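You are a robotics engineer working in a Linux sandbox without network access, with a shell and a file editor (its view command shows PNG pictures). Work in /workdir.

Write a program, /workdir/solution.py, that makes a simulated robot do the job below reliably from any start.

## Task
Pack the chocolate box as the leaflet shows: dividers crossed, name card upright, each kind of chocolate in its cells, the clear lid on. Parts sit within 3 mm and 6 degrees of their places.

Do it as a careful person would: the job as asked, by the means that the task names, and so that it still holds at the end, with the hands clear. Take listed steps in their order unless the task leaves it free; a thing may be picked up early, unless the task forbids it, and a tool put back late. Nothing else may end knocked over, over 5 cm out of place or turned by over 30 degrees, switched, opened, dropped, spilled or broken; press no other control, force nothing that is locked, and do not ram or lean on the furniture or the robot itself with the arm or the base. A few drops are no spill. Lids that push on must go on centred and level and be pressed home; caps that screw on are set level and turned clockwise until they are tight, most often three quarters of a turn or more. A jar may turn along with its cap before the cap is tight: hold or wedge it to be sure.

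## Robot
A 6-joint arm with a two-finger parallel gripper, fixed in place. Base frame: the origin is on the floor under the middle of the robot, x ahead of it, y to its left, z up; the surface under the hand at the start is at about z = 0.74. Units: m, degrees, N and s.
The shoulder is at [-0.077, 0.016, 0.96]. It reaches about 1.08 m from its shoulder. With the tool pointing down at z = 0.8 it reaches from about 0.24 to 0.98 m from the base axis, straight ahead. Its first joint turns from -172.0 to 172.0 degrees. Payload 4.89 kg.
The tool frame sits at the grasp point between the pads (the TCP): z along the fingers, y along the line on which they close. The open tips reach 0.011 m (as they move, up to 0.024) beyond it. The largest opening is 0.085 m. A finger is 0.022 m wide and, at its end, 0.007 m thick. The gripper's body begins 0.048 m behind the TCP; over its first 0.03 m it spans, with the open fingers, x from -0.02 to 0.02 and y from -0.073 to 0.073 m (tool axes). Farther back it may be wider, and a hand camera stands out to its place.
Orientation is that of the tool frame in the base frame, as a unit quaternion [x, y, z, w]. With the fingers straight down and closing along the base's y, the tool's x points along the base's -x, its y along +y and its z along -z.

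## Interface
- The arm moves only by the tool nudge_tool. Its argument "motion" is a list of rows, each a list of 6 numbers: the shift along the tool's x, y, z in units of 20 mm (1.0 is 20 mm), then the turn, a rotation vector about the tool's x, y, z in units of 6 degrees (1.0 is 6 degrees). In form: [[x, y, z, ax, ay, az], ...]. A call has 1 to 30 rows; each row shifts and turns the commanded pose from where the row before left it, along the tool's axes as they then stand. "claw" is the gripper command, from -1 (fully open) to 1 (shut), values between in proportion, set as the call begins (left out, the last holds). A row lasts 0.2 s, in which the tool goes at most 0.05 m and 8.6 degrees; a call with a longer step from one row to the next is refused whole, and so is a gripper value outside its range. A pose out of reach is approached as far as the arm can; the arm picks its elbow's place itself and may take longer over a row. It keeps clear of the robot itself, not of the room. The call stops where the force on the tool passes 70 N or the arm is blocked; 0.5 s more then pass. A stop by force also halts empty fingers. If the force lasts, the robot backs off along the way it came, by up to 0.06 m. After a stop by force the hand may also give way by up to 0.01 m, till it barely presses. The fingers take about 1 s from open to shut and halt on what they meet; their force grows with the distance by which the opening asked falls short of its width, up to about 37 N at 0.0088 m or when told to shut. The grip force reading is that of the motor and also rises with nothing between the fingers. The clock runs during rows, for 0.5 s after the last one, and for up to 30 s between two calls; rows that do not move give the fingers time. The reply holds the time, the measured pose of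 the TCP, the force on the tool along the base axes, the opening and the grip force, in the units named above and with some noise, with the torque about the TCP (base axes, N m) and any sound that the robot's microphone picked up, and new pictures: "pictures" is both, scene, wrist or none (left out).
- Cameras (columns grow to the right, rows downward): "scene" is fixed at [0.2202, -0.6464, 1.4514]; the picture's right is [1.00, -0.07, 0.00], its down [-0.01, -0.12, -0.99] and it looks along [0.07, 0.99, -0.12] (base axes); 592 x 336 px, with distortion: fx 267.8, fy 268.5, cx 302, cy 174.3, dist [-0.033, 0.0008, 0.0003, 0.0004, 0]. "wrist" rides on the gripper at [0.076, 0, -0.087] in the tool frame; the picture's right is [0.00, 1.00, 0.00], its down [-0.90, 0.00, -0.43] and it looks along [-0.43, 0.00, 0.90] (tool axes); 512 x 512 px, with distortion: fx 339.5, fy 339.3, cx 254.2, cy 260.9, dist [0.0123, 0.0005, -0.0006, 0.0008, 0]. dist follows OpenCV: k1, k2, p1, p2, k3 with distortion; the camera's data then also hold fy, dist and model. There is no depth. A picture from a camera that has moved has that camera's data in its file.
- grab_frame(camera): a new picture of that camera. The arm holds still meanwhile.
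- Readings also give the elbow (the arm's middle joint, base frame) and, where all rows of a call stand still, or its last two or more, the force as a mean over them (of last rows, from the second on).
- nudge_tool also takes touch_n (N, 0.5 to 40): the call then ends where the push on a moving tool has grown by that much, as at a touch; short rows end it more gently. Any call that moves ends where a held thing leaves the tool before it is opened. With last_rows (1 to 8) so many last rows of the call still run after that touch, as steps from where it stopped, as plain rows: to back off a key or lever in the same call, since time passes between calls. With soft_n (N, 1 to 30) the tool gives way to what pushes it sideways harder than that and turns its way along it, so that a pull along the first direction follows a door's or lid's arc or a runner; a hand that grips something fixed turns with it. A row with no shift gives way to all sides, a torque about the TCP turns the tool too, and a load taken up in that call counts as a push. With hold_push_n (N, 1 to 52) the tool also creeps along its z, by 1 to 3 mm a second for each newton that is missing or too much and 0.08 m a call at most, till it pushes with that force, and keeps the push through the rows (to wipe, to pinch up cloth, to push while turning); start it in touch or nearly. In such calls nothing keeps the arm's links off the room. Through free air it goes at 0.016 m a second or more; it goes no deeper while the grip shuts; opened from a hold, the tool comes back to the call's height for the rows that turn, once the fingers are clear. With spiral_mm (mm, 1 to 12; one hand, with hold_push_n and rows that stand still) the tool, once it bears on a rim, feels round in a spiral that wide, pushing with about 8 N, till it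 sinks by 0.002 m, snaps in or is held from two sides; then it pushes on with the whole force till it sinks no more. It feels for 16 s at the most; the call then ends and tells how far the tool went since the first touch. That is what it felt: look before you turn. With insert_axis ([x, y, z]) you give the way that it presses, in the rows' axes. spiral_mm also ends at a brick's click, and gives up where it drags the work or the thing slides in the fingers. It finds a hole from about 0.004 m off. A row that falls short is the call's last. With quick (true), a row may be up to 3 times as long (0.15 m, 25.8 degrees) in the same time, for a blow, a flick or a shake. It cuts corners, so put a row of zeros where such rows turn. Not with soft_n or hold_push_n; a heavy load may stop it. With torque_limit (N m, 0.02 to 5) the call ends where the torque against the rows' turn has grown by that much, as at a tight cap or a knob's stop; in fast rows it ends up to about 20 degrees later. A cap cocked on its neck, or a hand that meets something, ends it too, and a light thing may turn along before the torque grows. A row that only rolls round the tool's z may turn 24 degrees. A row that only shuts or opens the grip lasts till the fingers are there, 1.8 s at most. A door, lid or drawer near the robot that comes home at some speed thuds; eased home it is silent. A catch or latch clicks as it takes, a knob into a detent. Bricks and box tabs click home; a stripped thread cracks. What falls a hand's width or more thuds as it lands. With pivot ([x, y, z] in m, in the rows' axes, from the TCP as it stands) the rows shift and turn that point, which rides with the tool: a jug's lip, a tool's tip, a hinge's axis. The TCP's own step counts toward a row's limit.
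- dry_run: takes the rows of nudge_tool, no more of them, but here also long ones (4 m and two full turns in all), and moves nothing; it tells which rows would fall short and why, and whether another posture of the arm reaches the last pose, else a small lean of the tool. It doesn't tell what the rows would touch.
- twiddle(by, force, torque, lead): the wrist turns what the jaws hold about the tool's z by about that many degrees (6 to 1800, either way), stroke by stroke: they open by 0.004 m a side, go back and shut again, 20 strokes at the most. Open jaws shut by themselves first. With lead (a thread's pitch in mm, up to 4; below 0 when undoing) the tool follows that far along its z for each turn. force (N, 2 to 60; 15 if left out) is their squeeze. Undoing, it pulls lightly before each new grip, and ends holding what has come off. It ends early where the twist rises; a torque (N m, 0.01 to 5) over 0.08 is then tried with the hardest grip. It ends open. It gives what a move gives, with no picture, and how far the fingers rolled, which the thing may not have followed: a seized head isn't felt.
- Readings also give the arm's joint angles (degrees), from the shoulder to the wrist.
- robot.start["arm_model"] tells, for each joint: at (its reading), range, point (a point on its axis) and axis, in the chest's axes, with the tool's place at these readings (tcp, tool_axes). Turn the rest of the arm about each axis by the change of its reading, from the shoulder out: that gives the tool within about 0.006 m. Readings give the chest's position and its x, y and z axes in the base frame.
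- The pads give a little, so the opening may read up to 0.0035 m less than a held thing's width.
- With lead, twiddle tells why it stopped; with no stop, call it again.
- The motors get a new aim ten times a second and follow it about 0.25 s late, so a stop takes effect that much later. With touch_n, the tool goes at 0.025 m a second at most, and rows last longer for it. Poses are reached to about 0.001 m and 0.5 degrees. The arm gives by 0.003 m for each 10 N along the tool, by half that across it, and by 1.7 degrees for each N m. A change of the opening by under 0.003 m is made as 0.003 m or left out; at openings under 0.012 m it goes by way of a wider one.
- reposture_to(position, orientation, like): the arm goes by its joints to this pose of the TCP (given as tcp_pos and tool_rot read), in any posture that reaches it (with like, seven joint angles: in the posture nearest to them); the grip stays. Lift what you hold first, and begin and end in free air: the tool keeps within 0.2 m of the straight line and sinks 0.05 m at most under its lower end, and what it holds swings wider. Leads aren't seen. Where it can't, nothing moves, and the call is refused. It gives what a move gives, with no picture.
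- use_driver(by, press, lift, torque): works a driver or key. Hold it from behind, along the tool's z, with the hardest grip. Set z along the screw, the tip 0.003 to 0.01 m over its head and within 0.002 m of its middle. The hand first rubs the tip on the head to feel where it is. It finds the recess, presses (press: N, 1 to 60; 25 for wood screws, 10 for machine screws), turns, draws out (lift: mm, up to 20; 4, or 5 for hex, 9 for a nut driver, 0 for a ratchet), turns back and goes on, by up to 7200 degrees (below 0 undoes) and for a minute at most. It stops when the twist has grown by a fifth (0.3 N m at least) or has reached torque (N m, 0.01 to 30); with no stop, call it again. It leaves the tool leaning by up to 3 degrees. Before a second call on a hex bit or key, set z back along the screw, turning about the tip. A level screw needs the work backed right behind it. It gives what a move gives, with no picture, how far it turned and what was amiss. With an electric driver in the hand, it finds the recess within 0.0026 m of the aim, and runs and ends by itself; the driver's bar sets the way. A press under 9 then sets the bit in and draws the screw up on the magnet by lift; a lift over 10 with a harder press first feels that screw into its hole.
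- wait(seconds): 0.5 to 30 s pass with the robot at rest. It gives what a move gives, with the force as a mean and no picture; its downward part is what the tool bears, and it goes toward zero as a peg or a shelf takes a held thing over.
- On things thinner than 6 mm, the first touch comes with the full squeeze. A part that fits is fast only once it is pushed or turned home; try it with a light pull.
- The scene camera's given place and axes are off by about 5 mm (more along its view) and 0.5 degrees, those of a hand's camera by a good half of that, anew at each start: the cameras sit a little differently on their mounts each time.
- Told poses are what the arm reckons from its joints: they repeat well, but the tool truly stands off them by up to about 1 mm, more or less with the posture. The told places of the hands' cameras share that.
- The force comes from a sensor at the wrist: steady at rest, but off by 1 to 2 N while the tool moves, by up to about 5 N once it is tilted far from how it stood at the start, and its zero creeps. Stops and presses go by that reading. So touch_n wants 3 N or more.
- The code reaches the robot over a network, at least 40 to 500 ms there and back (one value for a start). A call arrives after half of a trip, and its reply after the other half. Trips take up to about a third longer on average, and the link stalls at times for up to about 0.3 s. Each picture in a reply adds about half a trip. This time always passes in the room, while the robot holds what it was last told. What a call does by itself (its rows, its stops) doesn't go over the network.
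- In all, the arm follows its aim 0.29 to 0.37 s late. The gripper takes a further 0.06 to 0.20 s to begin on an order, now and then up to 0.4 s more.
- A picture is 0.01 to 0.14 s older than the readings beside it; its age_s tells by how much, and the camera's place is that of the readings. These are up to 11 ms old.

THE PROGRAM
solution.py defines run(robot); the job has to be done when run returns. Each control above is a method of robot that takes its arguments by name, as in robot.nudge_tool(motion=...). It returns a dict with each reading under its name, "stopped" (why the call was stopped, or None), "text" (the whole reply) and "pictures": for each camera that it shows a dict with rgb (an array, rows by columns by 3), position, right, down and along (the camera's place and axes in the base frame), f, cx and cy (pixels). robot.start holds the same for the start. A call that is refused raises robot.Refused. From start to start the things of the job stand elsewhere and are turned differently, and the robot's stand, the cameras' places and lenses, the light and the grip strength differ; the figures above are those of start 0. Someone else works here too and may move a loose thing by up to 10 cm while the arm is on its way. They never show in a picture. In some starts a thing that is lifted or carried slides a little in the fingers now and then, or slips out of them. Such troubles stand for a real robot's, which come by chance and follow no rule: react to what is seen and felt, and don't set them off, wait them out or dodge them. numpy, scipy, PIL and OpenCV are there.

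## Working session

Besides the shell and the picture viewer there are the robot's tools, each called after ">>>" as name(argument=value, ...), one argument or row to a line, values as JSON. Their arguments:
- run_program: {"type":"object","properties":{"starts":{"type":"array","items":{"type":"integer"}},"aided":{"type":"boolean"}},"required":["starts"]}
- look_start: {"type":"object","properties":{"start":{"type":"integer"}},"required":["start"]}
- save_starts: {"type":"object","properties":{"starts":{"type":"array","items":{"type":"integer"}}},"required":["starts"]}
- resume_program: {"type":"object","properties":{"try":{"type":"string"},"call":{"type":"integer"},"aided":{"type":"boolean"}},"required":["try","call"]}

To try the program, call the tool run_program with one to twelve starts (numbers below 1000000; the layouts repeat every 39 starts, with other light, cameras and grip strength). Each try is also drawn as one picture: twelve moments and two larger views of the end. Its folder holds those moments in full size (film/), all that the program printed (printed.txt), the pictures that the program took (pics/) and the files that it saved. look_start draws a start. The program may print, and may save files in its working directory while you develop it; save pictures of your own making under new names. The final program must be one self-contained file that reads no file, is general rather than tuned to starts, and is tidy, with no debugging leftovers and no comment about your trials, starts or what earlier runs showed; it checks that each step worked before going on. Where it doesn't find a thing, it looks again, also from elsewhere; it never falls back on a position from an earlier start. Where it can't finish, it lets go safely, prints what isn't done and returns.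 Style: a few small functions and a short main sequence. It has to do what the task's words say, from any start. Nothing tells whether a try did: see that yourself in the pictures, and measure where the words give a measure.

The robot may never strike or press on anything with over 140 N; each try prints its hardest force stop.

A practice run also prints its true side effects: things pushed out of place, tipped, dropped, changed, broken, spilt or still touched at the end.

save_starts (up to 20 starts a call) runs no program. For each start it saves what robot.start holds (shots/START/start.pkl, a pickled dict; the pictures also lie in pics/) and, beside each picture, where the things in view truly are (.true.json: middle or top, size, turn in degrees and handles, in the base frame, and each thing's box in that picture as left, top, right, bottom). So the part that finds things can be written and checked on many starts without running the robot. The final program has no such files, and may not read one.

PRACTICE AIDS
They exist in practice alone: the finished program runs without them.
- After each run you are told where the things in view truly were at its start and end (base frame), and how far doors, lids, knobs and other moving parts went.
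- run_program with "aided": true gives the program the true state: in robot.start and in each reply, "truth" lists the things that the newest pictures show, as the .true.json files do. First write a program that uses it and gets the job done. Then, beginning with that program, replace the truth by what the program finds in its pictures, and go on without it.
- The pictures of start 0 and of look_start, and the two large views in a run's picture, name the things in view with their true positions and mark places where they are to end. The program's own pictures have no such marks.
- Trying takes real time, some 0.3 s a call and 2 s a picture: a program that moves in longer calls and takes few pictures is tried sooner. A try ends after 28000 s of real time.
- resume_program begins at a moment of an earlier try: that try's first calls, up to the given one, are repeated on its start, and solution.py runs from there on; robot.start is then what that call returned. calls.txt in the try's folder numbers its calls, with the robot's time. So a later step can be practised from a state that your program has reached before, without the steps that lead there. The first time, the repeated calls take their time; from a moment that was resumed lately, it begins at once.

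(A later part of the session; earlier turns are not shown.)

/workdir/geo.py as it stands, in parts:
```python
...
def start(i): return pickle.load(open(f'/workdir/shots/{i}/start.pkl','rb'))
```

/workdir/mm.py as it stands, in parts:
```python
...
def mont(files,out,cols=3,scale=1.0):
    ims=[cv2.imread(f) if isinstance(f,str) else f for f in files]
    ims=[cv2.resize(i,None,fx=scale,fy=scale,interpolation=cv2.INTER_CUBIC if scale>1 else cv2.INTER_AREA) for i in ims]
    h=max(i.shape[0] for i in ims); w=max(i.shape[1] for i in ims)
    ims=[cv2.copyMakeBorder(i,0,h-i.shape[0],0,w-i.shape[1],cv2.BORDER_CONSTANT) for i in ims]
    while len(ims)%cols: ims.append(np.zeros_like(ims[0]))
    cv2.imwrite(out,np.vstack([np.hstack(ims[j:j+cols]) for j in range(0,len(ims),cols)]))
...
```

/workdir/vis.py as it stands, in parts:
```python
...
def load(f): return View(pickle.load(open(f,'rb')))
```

```bash
cd /workdir && ls -la && cat src/a_core.py
```

```text
total 76
drwxr-xr-x  8 agent agent 4096 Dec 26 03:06 .
drwxr-xr-x 22 root  root  4096 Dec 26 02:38 ..
-rw-r--r--  1 agent agent 2184 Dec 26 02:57 cal1.py
-rw-r--r--  1 agent agent  470 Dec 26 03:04 col.py
-rw-r--r--  1 agent agent  718 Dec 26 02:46 geo.py
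-rw-r--r--  1 agent agent 2215 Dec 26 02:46 lib0.py
-rw-r--r--  1 agent agent  661 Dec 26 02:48 mm.py
-rw-r--r--  1 agent agent  537 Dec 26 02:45 mont.py
drwxr-xr-x  2 agent agent 4096 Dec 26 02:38 pics
drwxr-xr-x 18 agent agent 4096 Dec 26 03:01 runs
drwxr-xr-x 41 agent agent 4096 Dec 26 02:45 shots
-rw-r--r--  1 agent agent 2538 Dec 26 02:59 solution.py
drwxr-xr-x  2 agent agent 4096 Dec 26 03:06 src
drwxr-xr-x  3 agent agent 4096 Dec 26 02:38 start0
-rw-r--r--  1 agent agent 1301 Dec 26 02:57 t1.py
-rw-r--r--  1 agent agent 1040 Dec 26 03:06 t2.py
drwxr-xr-x  2 agent agent 4096 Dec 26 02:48 tmp
-rw-r--r--  1 agent agent 3398 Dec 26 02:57 vis.py
"""Pack the chocolate box in the leaflet's order: dividers, name card, chocolates, lid.

Lengths are in metres and angles in radians; poses are 4 x 4 matrices in the base frame.
The box's frame has x along its length and y toward the name card.
"""
import cv2
import numpy as np
from numpy.linalg import inv, norm
from scipy.optimize import least_squares
from scipy.spatial import cKDTree
from scipy.spatial.transform import Rotation

MM, DEG = 0.001, np.pi / 180
TABLE = 0.74
TIP = 0.024
STILL = [0.0] * 6


class Trouble(Exception):
    """A step did not work."""


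# ---------------------------------------------------------------- geometry

def pose(place=(0, 0, 0), turn=(0, 0, 0)):
    matrix = np.eye(4)
    matrix[:3, :3] = cv2.Rodrigues(np.array(turn, float))[0]
    matrix[:3, 3] = place
    return matrix


def level(x, y, z, yaw=0.0):
    return pose((x, y, z), (0, 0, yaw))


def tool_pose(place, heading, lean=0.0):
    """Fingers down, the camera looking toward `heading`; a positive lean lifts the camera."""
    return pose(place, (0, 0, heading)) @ pose(turn=(0, np.pi + lean, 0))


def put(frame, points):
    return np.asarray(points) @ frame[:3, :3].T + frame[:3, 3]


def raised(frame, height):
    return pose((0, 0, height)) @ frame


def wrap(angle, period=2 * np.pi):
    return (angle + period / 2) % period - period / 2


def yaw_of(frame):
    return np.arctan2(frame[1, 0], frame[0, 0])


def heading_of(tool):
    return np.arctan2(-tool[0, 1], tool[1, 1])


def rotation_between(first, second):
    return Rotation.from_matrix(first[:3, :3].T @ second[:3, :3]).as_rotvec()


def block(*levels):
    """Corners of a convex solid from its (half length, half width, height) levels in mm."""
    return np.array([(i * a, j * b, z) for a, b, z in levels for i in (-1, 1) for j in (-1, 1)]) * MM


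def turned(*levels):
    """Corners of a round solid from its (radius, height) levels in mm."""
    angles = np.arange(20) * np.pi / 10
    return np.array([(r * np.cos(t), r * np.sin(t), z) for r, z in levels for t in angles]) * MM


# ---------------------------------------------------------------- colours

def ramp(value, low, high):
    return np.clip((value - low) / (high - low), 0, 1)


def tones(colour):
    """Redness, yellowness and lightness, all zero on the grey table."""
    red, green, blue = np.moveaxis(np.log(np.maximum(colour, 0) + 0.04), -1, 0)
    return red - green, green - blue, red


def crimson(red, yellow, light):
    return ramp(red - yellow, 0.2, 0.9)


def gold(red, yellow, light):
    return ramp(yellow - 1.3 * red, 0.02, 0.2) * ramp(yellow, 0.15, 0.3)


def wooden(red, yellow, light):
    return ramp(yellow, 0.1, 0.3) * ramp(red, 0.03, 0.13)


def cream(red, yellow, light):
    return ramp(yellow, 0.04, 0.15) * ramp(red, 0.24, 0.14) * ramp(light, -0.6, -0.3)


# ---------------------------------------------------------------- the hand

def finger_reach(width):
    return 0.0104 + np.sqrt(0.0572 ** 2 - (width / 2 - 0.0049) ** 2) - 0.043


def hand_shape(width):
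    """Convex pieces of the gripper in the tool frame."""
    inner, tip = width / 2 / MM, finger_reach(width) / MM
    finger = [(11, inner, inner + 7, tip), (11, inner, inner + 13, tip - 28), (11, inner, inner + 25, tip - 36)]
    links = [(14, inner, inner + 26, tip - 36), (20, 10, max(inner + 32, 64), -48), (20, 10, max(inner + 32, 64), -78)]
    pieces = [np.array([(i * x, side * y, z) for x, *span, z in piece for y in span for i in (-1, 1)]) * MM
              for piece in (finger, links) for side in (-1, 1)]
    return pieces + [block((20, 38, -48), (38, 45, -78), (38, 45, -150))]


class Hand:
    """Moves the tool, and keeps track of the commanded pose on which the rows build."""

    def __init__(self, robot):
        self.robot = robot
        self.state = robot.start
        self.aim = self.pose
        self.heading = self.joint_heading()
        self.mount = np.eye(4)

    @property
    def pose(self):
        return pose(self.state["tcp_pos"], Rotation.from_quat(self.state["tool_rot"]).as_rotvec())

    @property
    def width(self):
        return self.state["width"]

    def joint_heading(self):
        joints = self.state["joint angles"]
        rough = (joints[0] - joints[-1]) * DEG
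        return rough + wrap(heading_of(self.aim) - rough)

    def path(self, goals, step):
        """Poses from the commanded one through the goals, a row apart, within the last joint's range."""
        poses, heading = [self.aim], self.heading
        for goal in goals:
            start, middle = poses[-1], arm_bearing(goal[:3, 3])
            swing = middle + wrap(heading_of(goal) - middle) - heading
            tip = rotation_between(start, level(0, 0, 0, -swing) @ goal)
            shift = goal[:3, 3] - start[:3, 3]
            count = int(max(norm(shift) / step, (abs(swing) + norm(tip)) / (8 * DEG))) + 1
            for part in np.arange(1, count + 1) / count:
                poses.append(level(0, 0, 0, swing * part) @ start @ pose(turn=tip * part))
                poses[-1][:3, 3] = start[:3, 3] + shift * part
            heading += swing
        return poses

    def move(self, *goals, step=0.035, **options):
        """Go through the goals; returns why the tool stopped early, or None."""
        poses = self.path(goals, step)
        for first in range(0, len(poses) - 1, 30):
            part = poses[first:first + 31]
            rows = [[*map(float, (inv(a) @ b)[:3, 3] / 0.02), *map(float, rotation_between(a, b) / (6 * DEG))]
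                    for a, b in zip(part, part[1:])]
            self.state = self.robot.nudge_tool(motion=rows, **options)
            self.follow(part)
            if self.state["stopped"]:
                return self.state["stopped"]
        return None

    def follow(self, poses):
        """Bring the record of the commanded pose into line with a call's outcome."""
        now, self.aim = self.pose, poses[-1].copy()
        if self.state["stopped"]:
            steps = [a + (b - a) * part for a, b in zip(poses, poses[1:]) for part in np.linspace(0, 1, 60)]
            near = min(steps, key=lambda p: norm(p[:3, 3] - now[:3, 3]) + 0.05 * norm(p[:3, :3] - now[:3, :3]))
            self.aim = pose(near[:3, 3], Rotation.from_matrix(near[:3, :3]).as_rotvec())
        miss, twist = now[:3, 3] - self.aim[:3, 3], rotation_between(self.aim, now)
        if norm(self.state["contact_force"]) < 4 or self.state["stopped"]:
            self.aim = self.aim @ pose(turn=twist * (1 if norm(twist) > 1.2 * DEG else 0.04))
            self.aim[:3, 3] += miss * (1 if norm(miss) > 2.5 * MM else 0.15)
        self.heading = self.joint_heading()

    def grip(self, width):
        claw = float(np.clip(1 - width / 0.0425, -1, 1))
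        self.state = self.robot.nudge_tool(motion=[STILL] * 3, claw=claw)
        self.state = self.robot.nudge_tool(motion=[STILL] * 2)
        return self.width

    def look(self):
        self.state = self.robot.nudge_tool(motion=[STILL] * 2, pictures="wrist")
        return View(self.state["pictures"]["wrist"], self.mount, self.pose, self.width)


def arm_bearing(place):
    """The first joint's angle that puts an upright tool at this place."""
    x, y = place[0] - 0.06, place[1]
    return np.arctan2(y, x) - np.arcsin(min(0.134 / np.hypot(x, y), 1))


# ---------------------------------------------------------------- pictures

class View:
    """A white-balanced picture with its camera, and with the gripper masked out."""

    def __init__(self, picture, mount=np.eye(4), tool=None, width=0.085):
        rgb = picture["rgb"].astype(np.float32)
        bright = rgb.max(2)
        grey = (bright > 60) & (bright < 240) & (bright - rgb.min(2) < 0.22 * bright)
        self.colour = rgb / (np.median(rgb[grey], 0) if grey.mean() > 0.01 else 128)
        self.tones = tones(cv2.GaussianBlur(self.colour, (0, 0), 0.7))
        self.lens = np.array([[picture["f"], 0, picture["cx"]], [0, picture["fy"], picture["cy"]], [0, 0, 1]])
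        self.dist = np.array(picture["dist"], float)
        axes = np.array([picture["right"], picture["down"], picture["along"]]).T
        self.told = pose(picture["position"], Rotation.from_matrix(axes).as_rotvec())
        self.mount, self.tool, self.width = mount, tool, width
        self.hidden = np.zeros(bright.shape, bool)
        if tool is not None:
            self.hidden = self.covered(hand_shape(width), tool, 6)

    @property
    def camera(self):
        return self.told @ self.mount

    def pixels(self, points):
        local = put(inv(self.camera), points)
        depth = np.maximum(local[..., 2], 0.01)
        x, y = local[..., 0] / depth, local[..., 1] / depth
        k1, k2, p1, p2 = self.dist[:4]
        r = np.minimum(x * x + y * y, 3)
        gain = 1 + k1 * r + k2 * r * r
        bent = [x * gain + 2 * p1 * x * y + p2 * (r + 2 * x * x), y * gain + 2 * p2 * x * y + p1 * (r + 2 * y * y)]
        return np.stack(bent, -1) * self.lens[[0, 1], [0, 1]] + self.lens[:2, 2]

    def rays(self, pixels):
        flat = cv2.undistortPoints(np.array(pixels, float).reshape(-1, 1, 2), self.lens, self.dist)[:, 0]
        return np.c_[flat, np.ones(len(flat))] @ self.camera[:3, :3].T

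    def on_plane(self, pixels, height):
        eye, rays = self.camera[:3, 3], self.rays(pixels)
        return eye + rays * ((height - eye[2]) / np.minimum(rays[:, 2:], -0.01))

    def sample(self, pixels):
        at = np.float32(pixels)
        return cv2.remap(self.colour, at[..., 0], at[..., 1], cv2.INTER_CUBIC, borderMode=cv2.BORDER_REPLICATE)

    def covered(self, shape, frame, margin=0):
        mask = np.zeros(self.colour.shape[:2], np.uint8)
        for piece in shape:
            cv2.fillConvexPoly(mask, cv2.convexHull(np.int32(self.pixels(put(frame, piece)).round())), 1)
        return cv2.dilate(mask, disc(margin)) > 0

    def shows(self, pixels, border=5):
        rows, columns = self.hidden.shape
        inside = np.clip(pixels, border, [columns - 1 - border, rows - 1 - border])
        return (inside == pixels).all(-1) & ~self.hidden[np.int32(inside[..., 1]), np.int32(inside[..., 0])]

    def blobs(self, mask, height, least=20):
        """Each patch of the mask as an outline on a level plane, with the pose and sides of its rectangle."""
        for contour in cv2.findContours(np.uint8(mask & ~self.hidden), cv2.RETR_EXTERNAL, cv2.CHAIN_APPROX_NONE)[0]:
            if cv2.contourArea(contour) >= least:
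                yield Blob(self, contour[:, 0], height)


class Blob:
    def __init__(self, view, contour, height):
        self.view, self.contour = view, contour
        self.outline = view.on_plane(contour, height)[:, :2]
        middle, sides, angle = cv2.minAreaRect(np.float32(self.outline))
        self.middle, self.length, self.breadth = np.array(middle), max(sides), min(sides)
        self.yaw = (angle + 90 * (sides[1] > sides[0])) * DEG
        self.area = cv2.contourArea(np.float32(self.outline))
        self.whole = all(view.shows(contour + step, 1).all() for step in ((2, 2), (2, -2), (-2, 2), (-2, -2)))


def disc(radius):
    return cv2.getStructuringElement(cv2.MORPH_ELLIPSE, (2 * radius + 1,) * 2)


def opened(mask, radius):
    return cv2.morphologyEx(np.uint8(mask), cv2.MORPH_OPEN, disc(radius)) > 0


def closed(mask, radius):
    return cv2.morphologyEx(np.uint8(mask), cv2.MORPH_CLOSE, disc(radius)) > 0


def silhouette(view, shape, frame, spacing=3):
    """Points of a shape on its visible outline, and the outward normals there in the picture."""
    hulls = []
    for piece in shape:
        pixels = view.pixels(put(frame, piece))
        order = cv2.convexHull(np.float32(pixels), returnPoints=False)[:, 0]
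        along = np.roll(pixels[order], -1, 0) - pixels[order]
        length = norm(along, axis=1) + 1e-9
        hulls.append((piece[order], pixels[order], along[:, ::-1] * (1, -1) / length[:, None], length))
    found = []
    for number, (corners, _, normals, length) in enumerate(hulls):
        ends = np.cumsum(np.minimum(length, 900))
        stations = np.arange(spacing / 2, ends[-1], spacing)
        side = np.searchsorted(ends, stations)
        back = (ends[side] - stations) / np.minimum(length, 900)[side]
        points = corners[side] * back[:, None] + np.roll(corners, -1, 0)[side] * (1 - back[:, None])
        pixels = view.pixels(put(frame, points))
        keep = view.shows(pixels)
        for _, others, outward, _ in hulls[:number] + hulls[number + 1:]:
            keep &= (((pixels + 0.4 * normals[side])[:, None] - others) * outward).sum(2).max(1) > 0
        found.append(np.c_[points, normals[side]][keep])
    found = np.vstack(found)
    return found[:, :3], found[:, 3:]


def edges_near(view, pixels, normals, colour, reach):
    """Where the colour ends along each normal, to a fraction of a pixel, and whether it does."""
    steps = np.arange(-reach - 3, reach + 3.1, 0.5)
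    profile = view.sample(pixels[:, None] + steps[:, None] * normals[:, None])
    score = colour(*tones(profile))
    drop = (score[:, :-6] + score[:, 1:-5] - score[:, 5:-1] - score[:, 6:])[:, 3:-3] / 2
    best = (drop - 0.1 * np.abs(steps[6:-6]) / reach).argmax(1) + 6
    window = profile[np.arange(len(pixels))[:, None], best[:, None] + np.arange(-5, 6)]
    inner, outer = window[:, :2].mean(1, keepdims=True), window[:, -2:].mean(1, keepdims=True)
    share = ((window - outer) * (inner - outer)).sum(2) / (((inner - outer) ** 2).sum(2) + 1e-6)
    found = pixels + normals * (steps[best] + (np.clip(share, -0.1, 1.1).sum(1) - 5.5) / 2)[:, None]
    return found, (drop.max(1) > 0.2) & view.shows(found)


def fit(views, shape, colour, place, spread, reaches=(12, 6, 3, 3)):
    """Fit a shape's outline to the pictures.

    place(numbers, view) gives the shape's pose; the numbers start at zero and may stray by about
    `spread`. Returns the numbers and the share of the outline that lies on an edge.
    """
    numbers, spread = np.zeros(len(spread)), np.array(spread)
    for reach in reaches:
        marks, expected = [], 0
        for view in views:
            frame = place(numbers * spread, view)
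            points, normals = silhouette(view, shape, frame)
            expected += len(points)
            if len(points):
                found, good = edges_near(view, view.pixels(put(frame, points)), normals, colour, reach)
                marks.append((view, points[good], normals[good], found[good]))

        def misses(trial):
            return np.concatenate([((view.pixels(put(place(trial * spread, view), points)) - found) * normals).sum(1)
                                   for view, points, normals, found in marks] + [trial * 0.5])

        if expected < 12:
            return numbers * spread, 0.0
        numbers = least_squares(misses, numbers, loss="cauchy", f_scale=max(0.5, reach / 5), max_nfev=12).x
    return numbers * spread, (np.abs(misses(numbers)[:-len(spread)]) < 1.3).sum() / expected


def fit_level(views, shape, colour, guess, **options):
    """The pose of a thing that stands on a level surface, and how well it fits."""
    def place(numbers, _=None):
        return guess @ level(numbers[0], numbers[1], 0, numbers[2])

    numbers, match = fit(views, shape, colour, place, (0.01, 0.01, 0.2), **options)
    return place(numbers), match
```

```bash
cd /workdir && cat lib0.py col.py mm.py t2.py geo.py && cat solution.py | tail -40 && ls runs shots/0 && cat shots/0/pics/*wrist*.true.json | head -c 3000
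```

```text
import numpy as np, cv2, pickle
from scipy.spatial.transform import Rotation as Rot, Slerp
CAM_P=np.array([0.076,0,-0.087]); CAM_R=np.array([[0,1,0],[-0.903,0,-0.43],[-0.43,0,0.903]]).T
def down(yaw):
    # tool pointing down; yaw: base direction of the tool's -x (the way the camera looks)
    return (Rot.from_euler('z',yaw,degrees=True)*Rot.from_quat([0,1,0,0])).as_matrix()
class Arm:
    def __init__(s,robot):
        s.r=robot; s.last=robot.start; s.n=0
    @property
    def p(s): return np.array(s.last['tcp_pos'])
    @property
    def R(s): return Rot.from_quat(s.last['tool_rot']).as_matrix()
    def rows(s,p,R,step=0.04,turn=8.0):
        p0,R0=s.p,s.R
        rv=Rot.from_matrix(R0.T@R).as_rotvec()
        n=max(1,int(np.ceil(max(np.linalg.norm(p-p0)/step,np.degrees(np.linalg.norm(rv))/turn))))
        out=[]
        for i in range(n):
            Ri=R0@Rot.from_rotvec(rv*i/n).as_matrix()
            out.append(list(Ri.T@(p-p0)/n/0.02)+list(np.degrees(rv)/n/6))
        return [[float(v) for v in r] for r in out]
    def go(s,p,R=None,step=0.04,**k):
        p=np.array(p,float); R=s.R if R is None else R
        rows=s.rows(p,R,step)
        while rows:
            s.last=s.r.nudge_tool(motion=rows[:30],**k); rows=rows[30:]
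            if s.last['stopped']: print('STOP',s.last['stopped']); break
        print('go',np.round(p,4),'err',np.round((s.p-p)*1000,1),'rot',np.round(np.degrees(Rot.from_matrix(s.R.T@R).as_rotvec()),2),'F',s.last['contact_force'],'w',s.last['width'],'t',s.last['time_s'],'J',s.last['joint angles'])
        return s.last
    def snap(s,name=None,cam='wrist'):
        r=s.r.grab_frame(camera=cam); s.n+=1
        name=name or f'v{s.n:02d}'
        pickle.dump(r,open(f'{name}.pkl','wb'))
        return r['pictures'][cam]
    def look(s,cam,target,hdg=None):
        cam=np.array(cam,float); a=np.array(target)-cam; a/=np.linalg.norm(a)
        h=np.array([a[0],a[1],0]) if hdg is None else np.array([np.cos(np.radians(hdg)),np.sin(np.radians(hdg)),0])
        right=np.cross([0,0,1],h); right-=a*(a@right); right/=np.linalg.norm(right)
        C=np.array([right,np.cross(a,right),a]).T
        R=Rot.from_matrix(C@CAM_R.T).as_matrix()
        s.go(cam-R@CAM_P,R)
from vis import *
import json,glob
def truth(i):
    T={}
    for c in ('scene','wrist'):
        for t in json.load(open(f'shots/{i%39}/pics/000_{c}.true.json'))['things']: T[(t['name'],tuple(t['centre']))]=t
    return list(T.values())
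def wb(rgb):
    f=rgb[::4,::4].reshape(-1,3); m=f.max(1); ok=(m>70)&(m<235)&((m-f.min(1))<0.22*m)
    return np.median(f[ok],0)
if __name__=='__main__':
    import matplotlib; matplotlib.use('Agg'); import matplotlib.pyplot as plt
import sys,cv2,numpy as np
def mont(files,out,cols=3,scale=1.0):
    ims=[cv2.imread(f) if isinstance(f,str) else f for f in files]
    ims=[cv2.resize(i,None,fx=scale,fy=scale,interpolation=cv2.INTER_CUBIC if scale>1 else cv2.INTER_AREA) for i in ims]
    h=max(i.shape[0] for i in ims); w=max(i.shape[1] for i in ims)
    ims=[cv2.copyMakeBorder(i,0,h-i.shape[0],0,w-i.shape[1],cv2.BORDER_CONSTANT) for i in ims]
    while len(ims)%cols: ims.append(np.zeros_like(ims[0]))
    cv2.imwrite(out,np.vstack([np.hstack(ims[j:j+cols]) for j in range(0,len(ims),cols)]))
if __name__=='__main__':
    mont(sys.argv[4:],sys.argv[1],int(sys.argv[2]),float(sys.argv[3]))
import pickle,numpy as np,cv2,time
exec(open('src/a_core.py').read())
from col import truth
from mm import mont
def L(f,mount=np.eye(4)):
    r=pickle.load(open(f,'rb'))
    return View(r['pictures']['wrist'],mount,pose(r['tcp_pos'],Rotation.from_quat(r['tool_rot']).as_rotvec()),r['width'])
BOX=[block((88.5,72.5,0),(88.5,72.5,5.3)),block((83.7,67.7,0),(83.7,67.7,22.7))]
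if __name__=='__main__':
  for s in (40,42,43,45,51,56,58,59,62,63,67,72):
    T=truth(s); b=T[0]; out=f"{s} {b['centre'][:2]} {b['yaw']}"
    for i in range(3):
        v=L(f'runs/007_start{s}/s{i}.pkl')
        for B in v.blobs(opened(crimson(*v.tones)>.7,3),0.755,1500):
            if B.whole:
                t=time.time(); P,m=fit_level([v],BOX,crimson,level(*B.middle,TABLE,B.yaw))
                out+=f' | box {B.length:.3f} {B.breadth:.3f} {np.round(P[:2,3],3)} {yaw_of(P)/DEG:.0f} m={m:.2f}'
        for B in v.blobs(opened(closed(wooden(*v.tones)>.5,2),8),0.755,1500):
            if B.whole: out+=f' | rack {B.length:.3f} {B.breadth:.3f}'
    print(out)
import numpy as np, cv2, json, pickle
def K(p): return np.array([[p['f'],0,p['cx']],[0,p['fy'],p['cy']],[0,0,1.]])
def Rc(p): return np.array([p['right'],p['down'],p['along']],float).T
def rays(p,uv):
    n=cv2.undistortPoints(np.asarray(uv,float).reshape(-1,1,2),K(p),np.array(p['dist'],float)).reshape(-1,2)
    return np.c_[n,np.ones(len(n))]@Rc(p).T
def onplane(p,uv,z):
    r=rays(p,uv); c=np.array(p['position'])
    return c+r*((z-c[2])/r[:,2])[:,None]
def proj(p,X):
    X=(np.asarray(X,float).reshape(-1,3)-p['position'])@Rc(p)
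    return cv2.projectPoints(X,np.zeros(3),np.zeros(3),K(p),np.array(p['dist'],float))[0].reshape(-1,2)
def start(i): return pickle.load(open(f'/workdir/shots/{i}/start.pkl','rb'))
    def R(s): return Rot.from_quat(s.last['tool_rot']).as_matrix()
    def rows(s,p,R,step=0.04,turn=8.0):
        p0,R0=s.p,s.R
        rv=Rot.from_matrix(R0.T@R).as_rotvec()
        n=max(1,int(np.ceil(max(np.linalg.norm(p-p0)/step,np.degrees(np.linalg.norm(rv))/turn))))
        out=[]
        for i in range(n):
            Ri=R0@Rot.from_rotvec(rv*i/n).as_matrix()
            out.append(list(Ri.T@(p-p0)/n/0.02)+list(np.degrees(rv)/n/6))
        return [[float(v) for v in r] for r in out]
    def go(s,p,R=None,step=0.04,**k):
        p=np.array(p,float); R=s.R if R is None else R
        rows=s.rows(p,R,step)
        while rows:
            s.last=s.r.nudge_tool(motion=rows[:30],**k); rows=rows[30:]
            if s.last['stopped']: print('STOP',s.last['stopped']); break
        pass
        return s.last
    def snap(s,name=None,cam='wrist'):
        r=s.r.grab_frame(camera=cam); s.n+=1
        name=name or f'v{s.n:02d}'
        pickle.dump(r,open(f'{name}.pkl','wb'))
        return r['pictures'][cam]
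    def look(s,cam,target,hdg=None):
        cam=np.array(cam,float); a=np.array(target)-cam; a/=np.linalg.norm(a)
        h=np.array([a[0],a[1],0]) if hdg is None else np.array([np.cos(np.radians(hdg)),np.sin(np.radians(hdg)),0])
        right=np.cross([0,0,1],h); right-=a*(a@right); right/=np.linalg.norm(right)
        C=np.array([right,np.cross(a,right),a]).T
        R=Rot.from_matrix(C@CAM_R.T).as_matrix()
        s.go(cam-R@CAM_P,R)
def run(robot):
    a=Arm(robot)
    T={t['name']:t for t in robot.start['truth']}
    b=np.array(T['chocolate box']['centre']); b0=np.degrees(np.arctan2(b[1],b[0]-.06))
    def shot(name):
        a.last=robot.nudge_tool(motion=[[0]*6]*2,pictures='wrist'); pickle.dump(a.last,open(name+'.pkl','wb'))
    a.go([a.p[0],a.p[1],1.13])
    for k,(db,r,tilt) in enumerate(((15,0.66,0),(-8,0.56,0),(-8,0.84,0),(-28,0.84,0),(-32,0.56,0))):
        h=np.radians(b0+db)
        a.go([0.06+r*np.cos(h),r*np.sin(h),1.10],down(b0+db)); shot(f's{k}')
runs:
002_start1
004_start27
005_start30
006_start30
007_start40
007_start42
007_start43
007_start45
007_start51
007_start56
007_start58
007_start59
007_start62
007_start63
007_start67
007_start72

shots/0:
pics
start.pkl
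{"time_s": 0.0, "things": [{"name": "chocolate box", "centre": [0.394, 0.652, 0.751], "size": [0.177, 0.145, 0.023], "yaw": -10.0, "tilt": 0, "foot_top_z": [0.74, 0.763], "box": [301, 382, 400, 478]}, {"name": "long divider", "centre": [0.177, 0.687, 0.756], "size": [0.159, 0.003, 0.016], "yaw": -12.0, "tilt": 0, "foot_top_z": [0.748, 0.764], "box": [404, 271, 437, 330]}, {"name": "long divider", "centre": [0.184, 0.718, 0.756], "size": [0.159, 0.003, 0.016], "yaw": -12.0, "tilt": 0, "foot_top_z": [0.748, 0.764], "box": [422, 275, 462, 345]}, {"name": "short divider", "centre": [0.19, 0.749, 0.756], "size": [0.118, 0.003, 0.016], "yaw": -12.0, "tilt": 0, "foot_top_z": [0.748, 0.764], "box": [436, 294, 479, 363]}, {"name": "short divider", "centre": [0.197, 0.781, 0.756], "size": [0.118, 0.003, 0.016], "yaw": -12.0, "tilt": 0, "foot_top_z": [0.748, 0.764], "box": [451, 298, 503, 375]}, {"name": "short divider", "centre": [0.204, 0.812, 0.756], "size": [0.118, 0.003, 0.016], "yaw": -12.0, "tilt": 0, "foot_top_z": [0.748, 0.764], "box": [472, 303, 516, 378]}, {"name": "name card", "centre": [0.21, 0.843, 0.764], "size": [0.158, 0.003, 0.032], "yaw": -12.0, "tilt": 0, "foot_top_z": [0.748, 0.78], "box": [485, 344, 516, 401]}, {"name": "dark chocolate", "centre": [0.374, 0.42, 0.754], "size": [0.027, 0.027, 0.027], "yaw": -148.0, "tilt": 0, "foot_top_z": [0.74, 0.767], "box": [205, 413, 223, 436]}, {"name": "dark chocolate", "centre": [0.659, 0.638, 0.764], "size": [0.027, 0.027, 0.027], "yaw": 39.0, "tilt": 0, "foot_top_z": [0.75, 0.777]}, {"name": "dark chocolate", "centre": [0.726, 0.485, 0.754], "size": [0.027, 0.027, 0.027], "yaw": 144.0, "tilt": 0, "foot_top_z": [0.74, 0.767]}, {"name": "milk chocolate", "centre": [0.695, 0.768, 0.751], "size": [0.025, 0.025, 0.022], "yaw":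 81.0, "tilt": 0, "foot_top_z": [0.74, 0.762]}, {"name": "milk chocolate", "centre": [0.578, 0.445, 0.751], "size": [0.025, 0.025, 0.022], "yaw": 3.0, "tilt": 0, "foot_top_z": [0.74, 0.762], "box": [226, 492, 241, 504]}, {"name": "milk chocolate", "centre": [0.507, 0.473, 0.751], "size": [0.025, 0.025, 0.022], "yaw": 3.0, "tilt": 0, "foot_top_z": [0.74, 0.762], "box": [240, 466, 256, 488]}, {"name": "milk chocolate", "centre": [0.359, 0.521, 0.751], "size": [0.025, 0.025, 0.022], "yaw": -158.0, "tilt": 0, "foot_top_z": [0.74, 0.762], "box": [268, 405, 289, 430]}, {"name": "pink chocolate", "centre": [0.72, 0.641, 0.762], "size": [0.027, 0.027, 0.025], "yaw": 102.0, "tilt": 0, "foot_top_z": [0.75, 0.775]}, {"name": "white chocolate", "centre": [0.652, 0.443, 0.75], "size": [0.027, 0.027, 0.021], "yaw": -35.0, "tilt": 0, "foot_top_z": [0.74, 0.761]}]}
```

View /workdir/start0/pics/000_wrist.png

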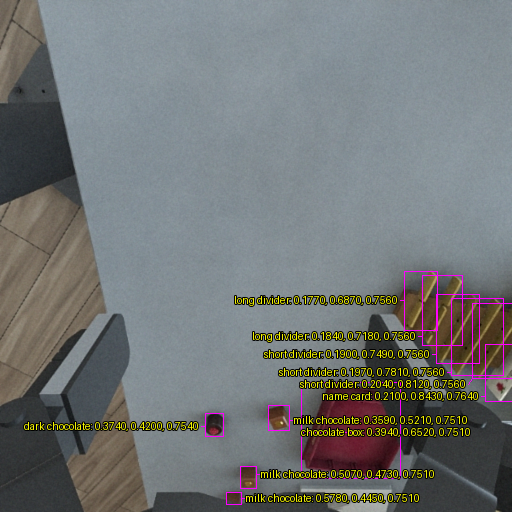

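```bash
cd /workdir && cat > m1.py <<'EOF'
import pickle,cv2,sys
from mm import mont
ims=[]
for s in (40,45):
  for i in range(5):
    r=pickle.load(open(f'runs/007_start{s}/s{i}.pkl','rb')); ims.append(r['pictures']['wrist']['rgb'][...,::-1].copy())
  ims.append(cv2.resize(pickle.load(open(f'shots/{s%39}/start.pkl','rb'))['pictures']['scene']['rgb'][...,::-1].copy(),(512,290)))
mont(ims,'tmp/m.png',4,0.9)
EOF
python m1.py; ls runs/007_start40 runs/004_start27
```

```text
runs/004_start27:
calls.txt
film
film.png
pics
printed.txt
solution.py
v01.pkl
v02.pkl
v03.pkl
v04.pkl
v05.pkl
v06.pkl
v07.pkl
v08.pkl
v09.pkl
v10.pkl
v11.pkl
v12.pkl
v13.pkl
v14.pkl
v15.pkl
v16.pkl
v17.pkl
v18.pkl

runs/007_start40:
calls.txt
film
film.png
pics
printed.txt
s0.pkl
s1.pkl
s2.pkl
s3.pkl
s4.pkl
solution.py
```

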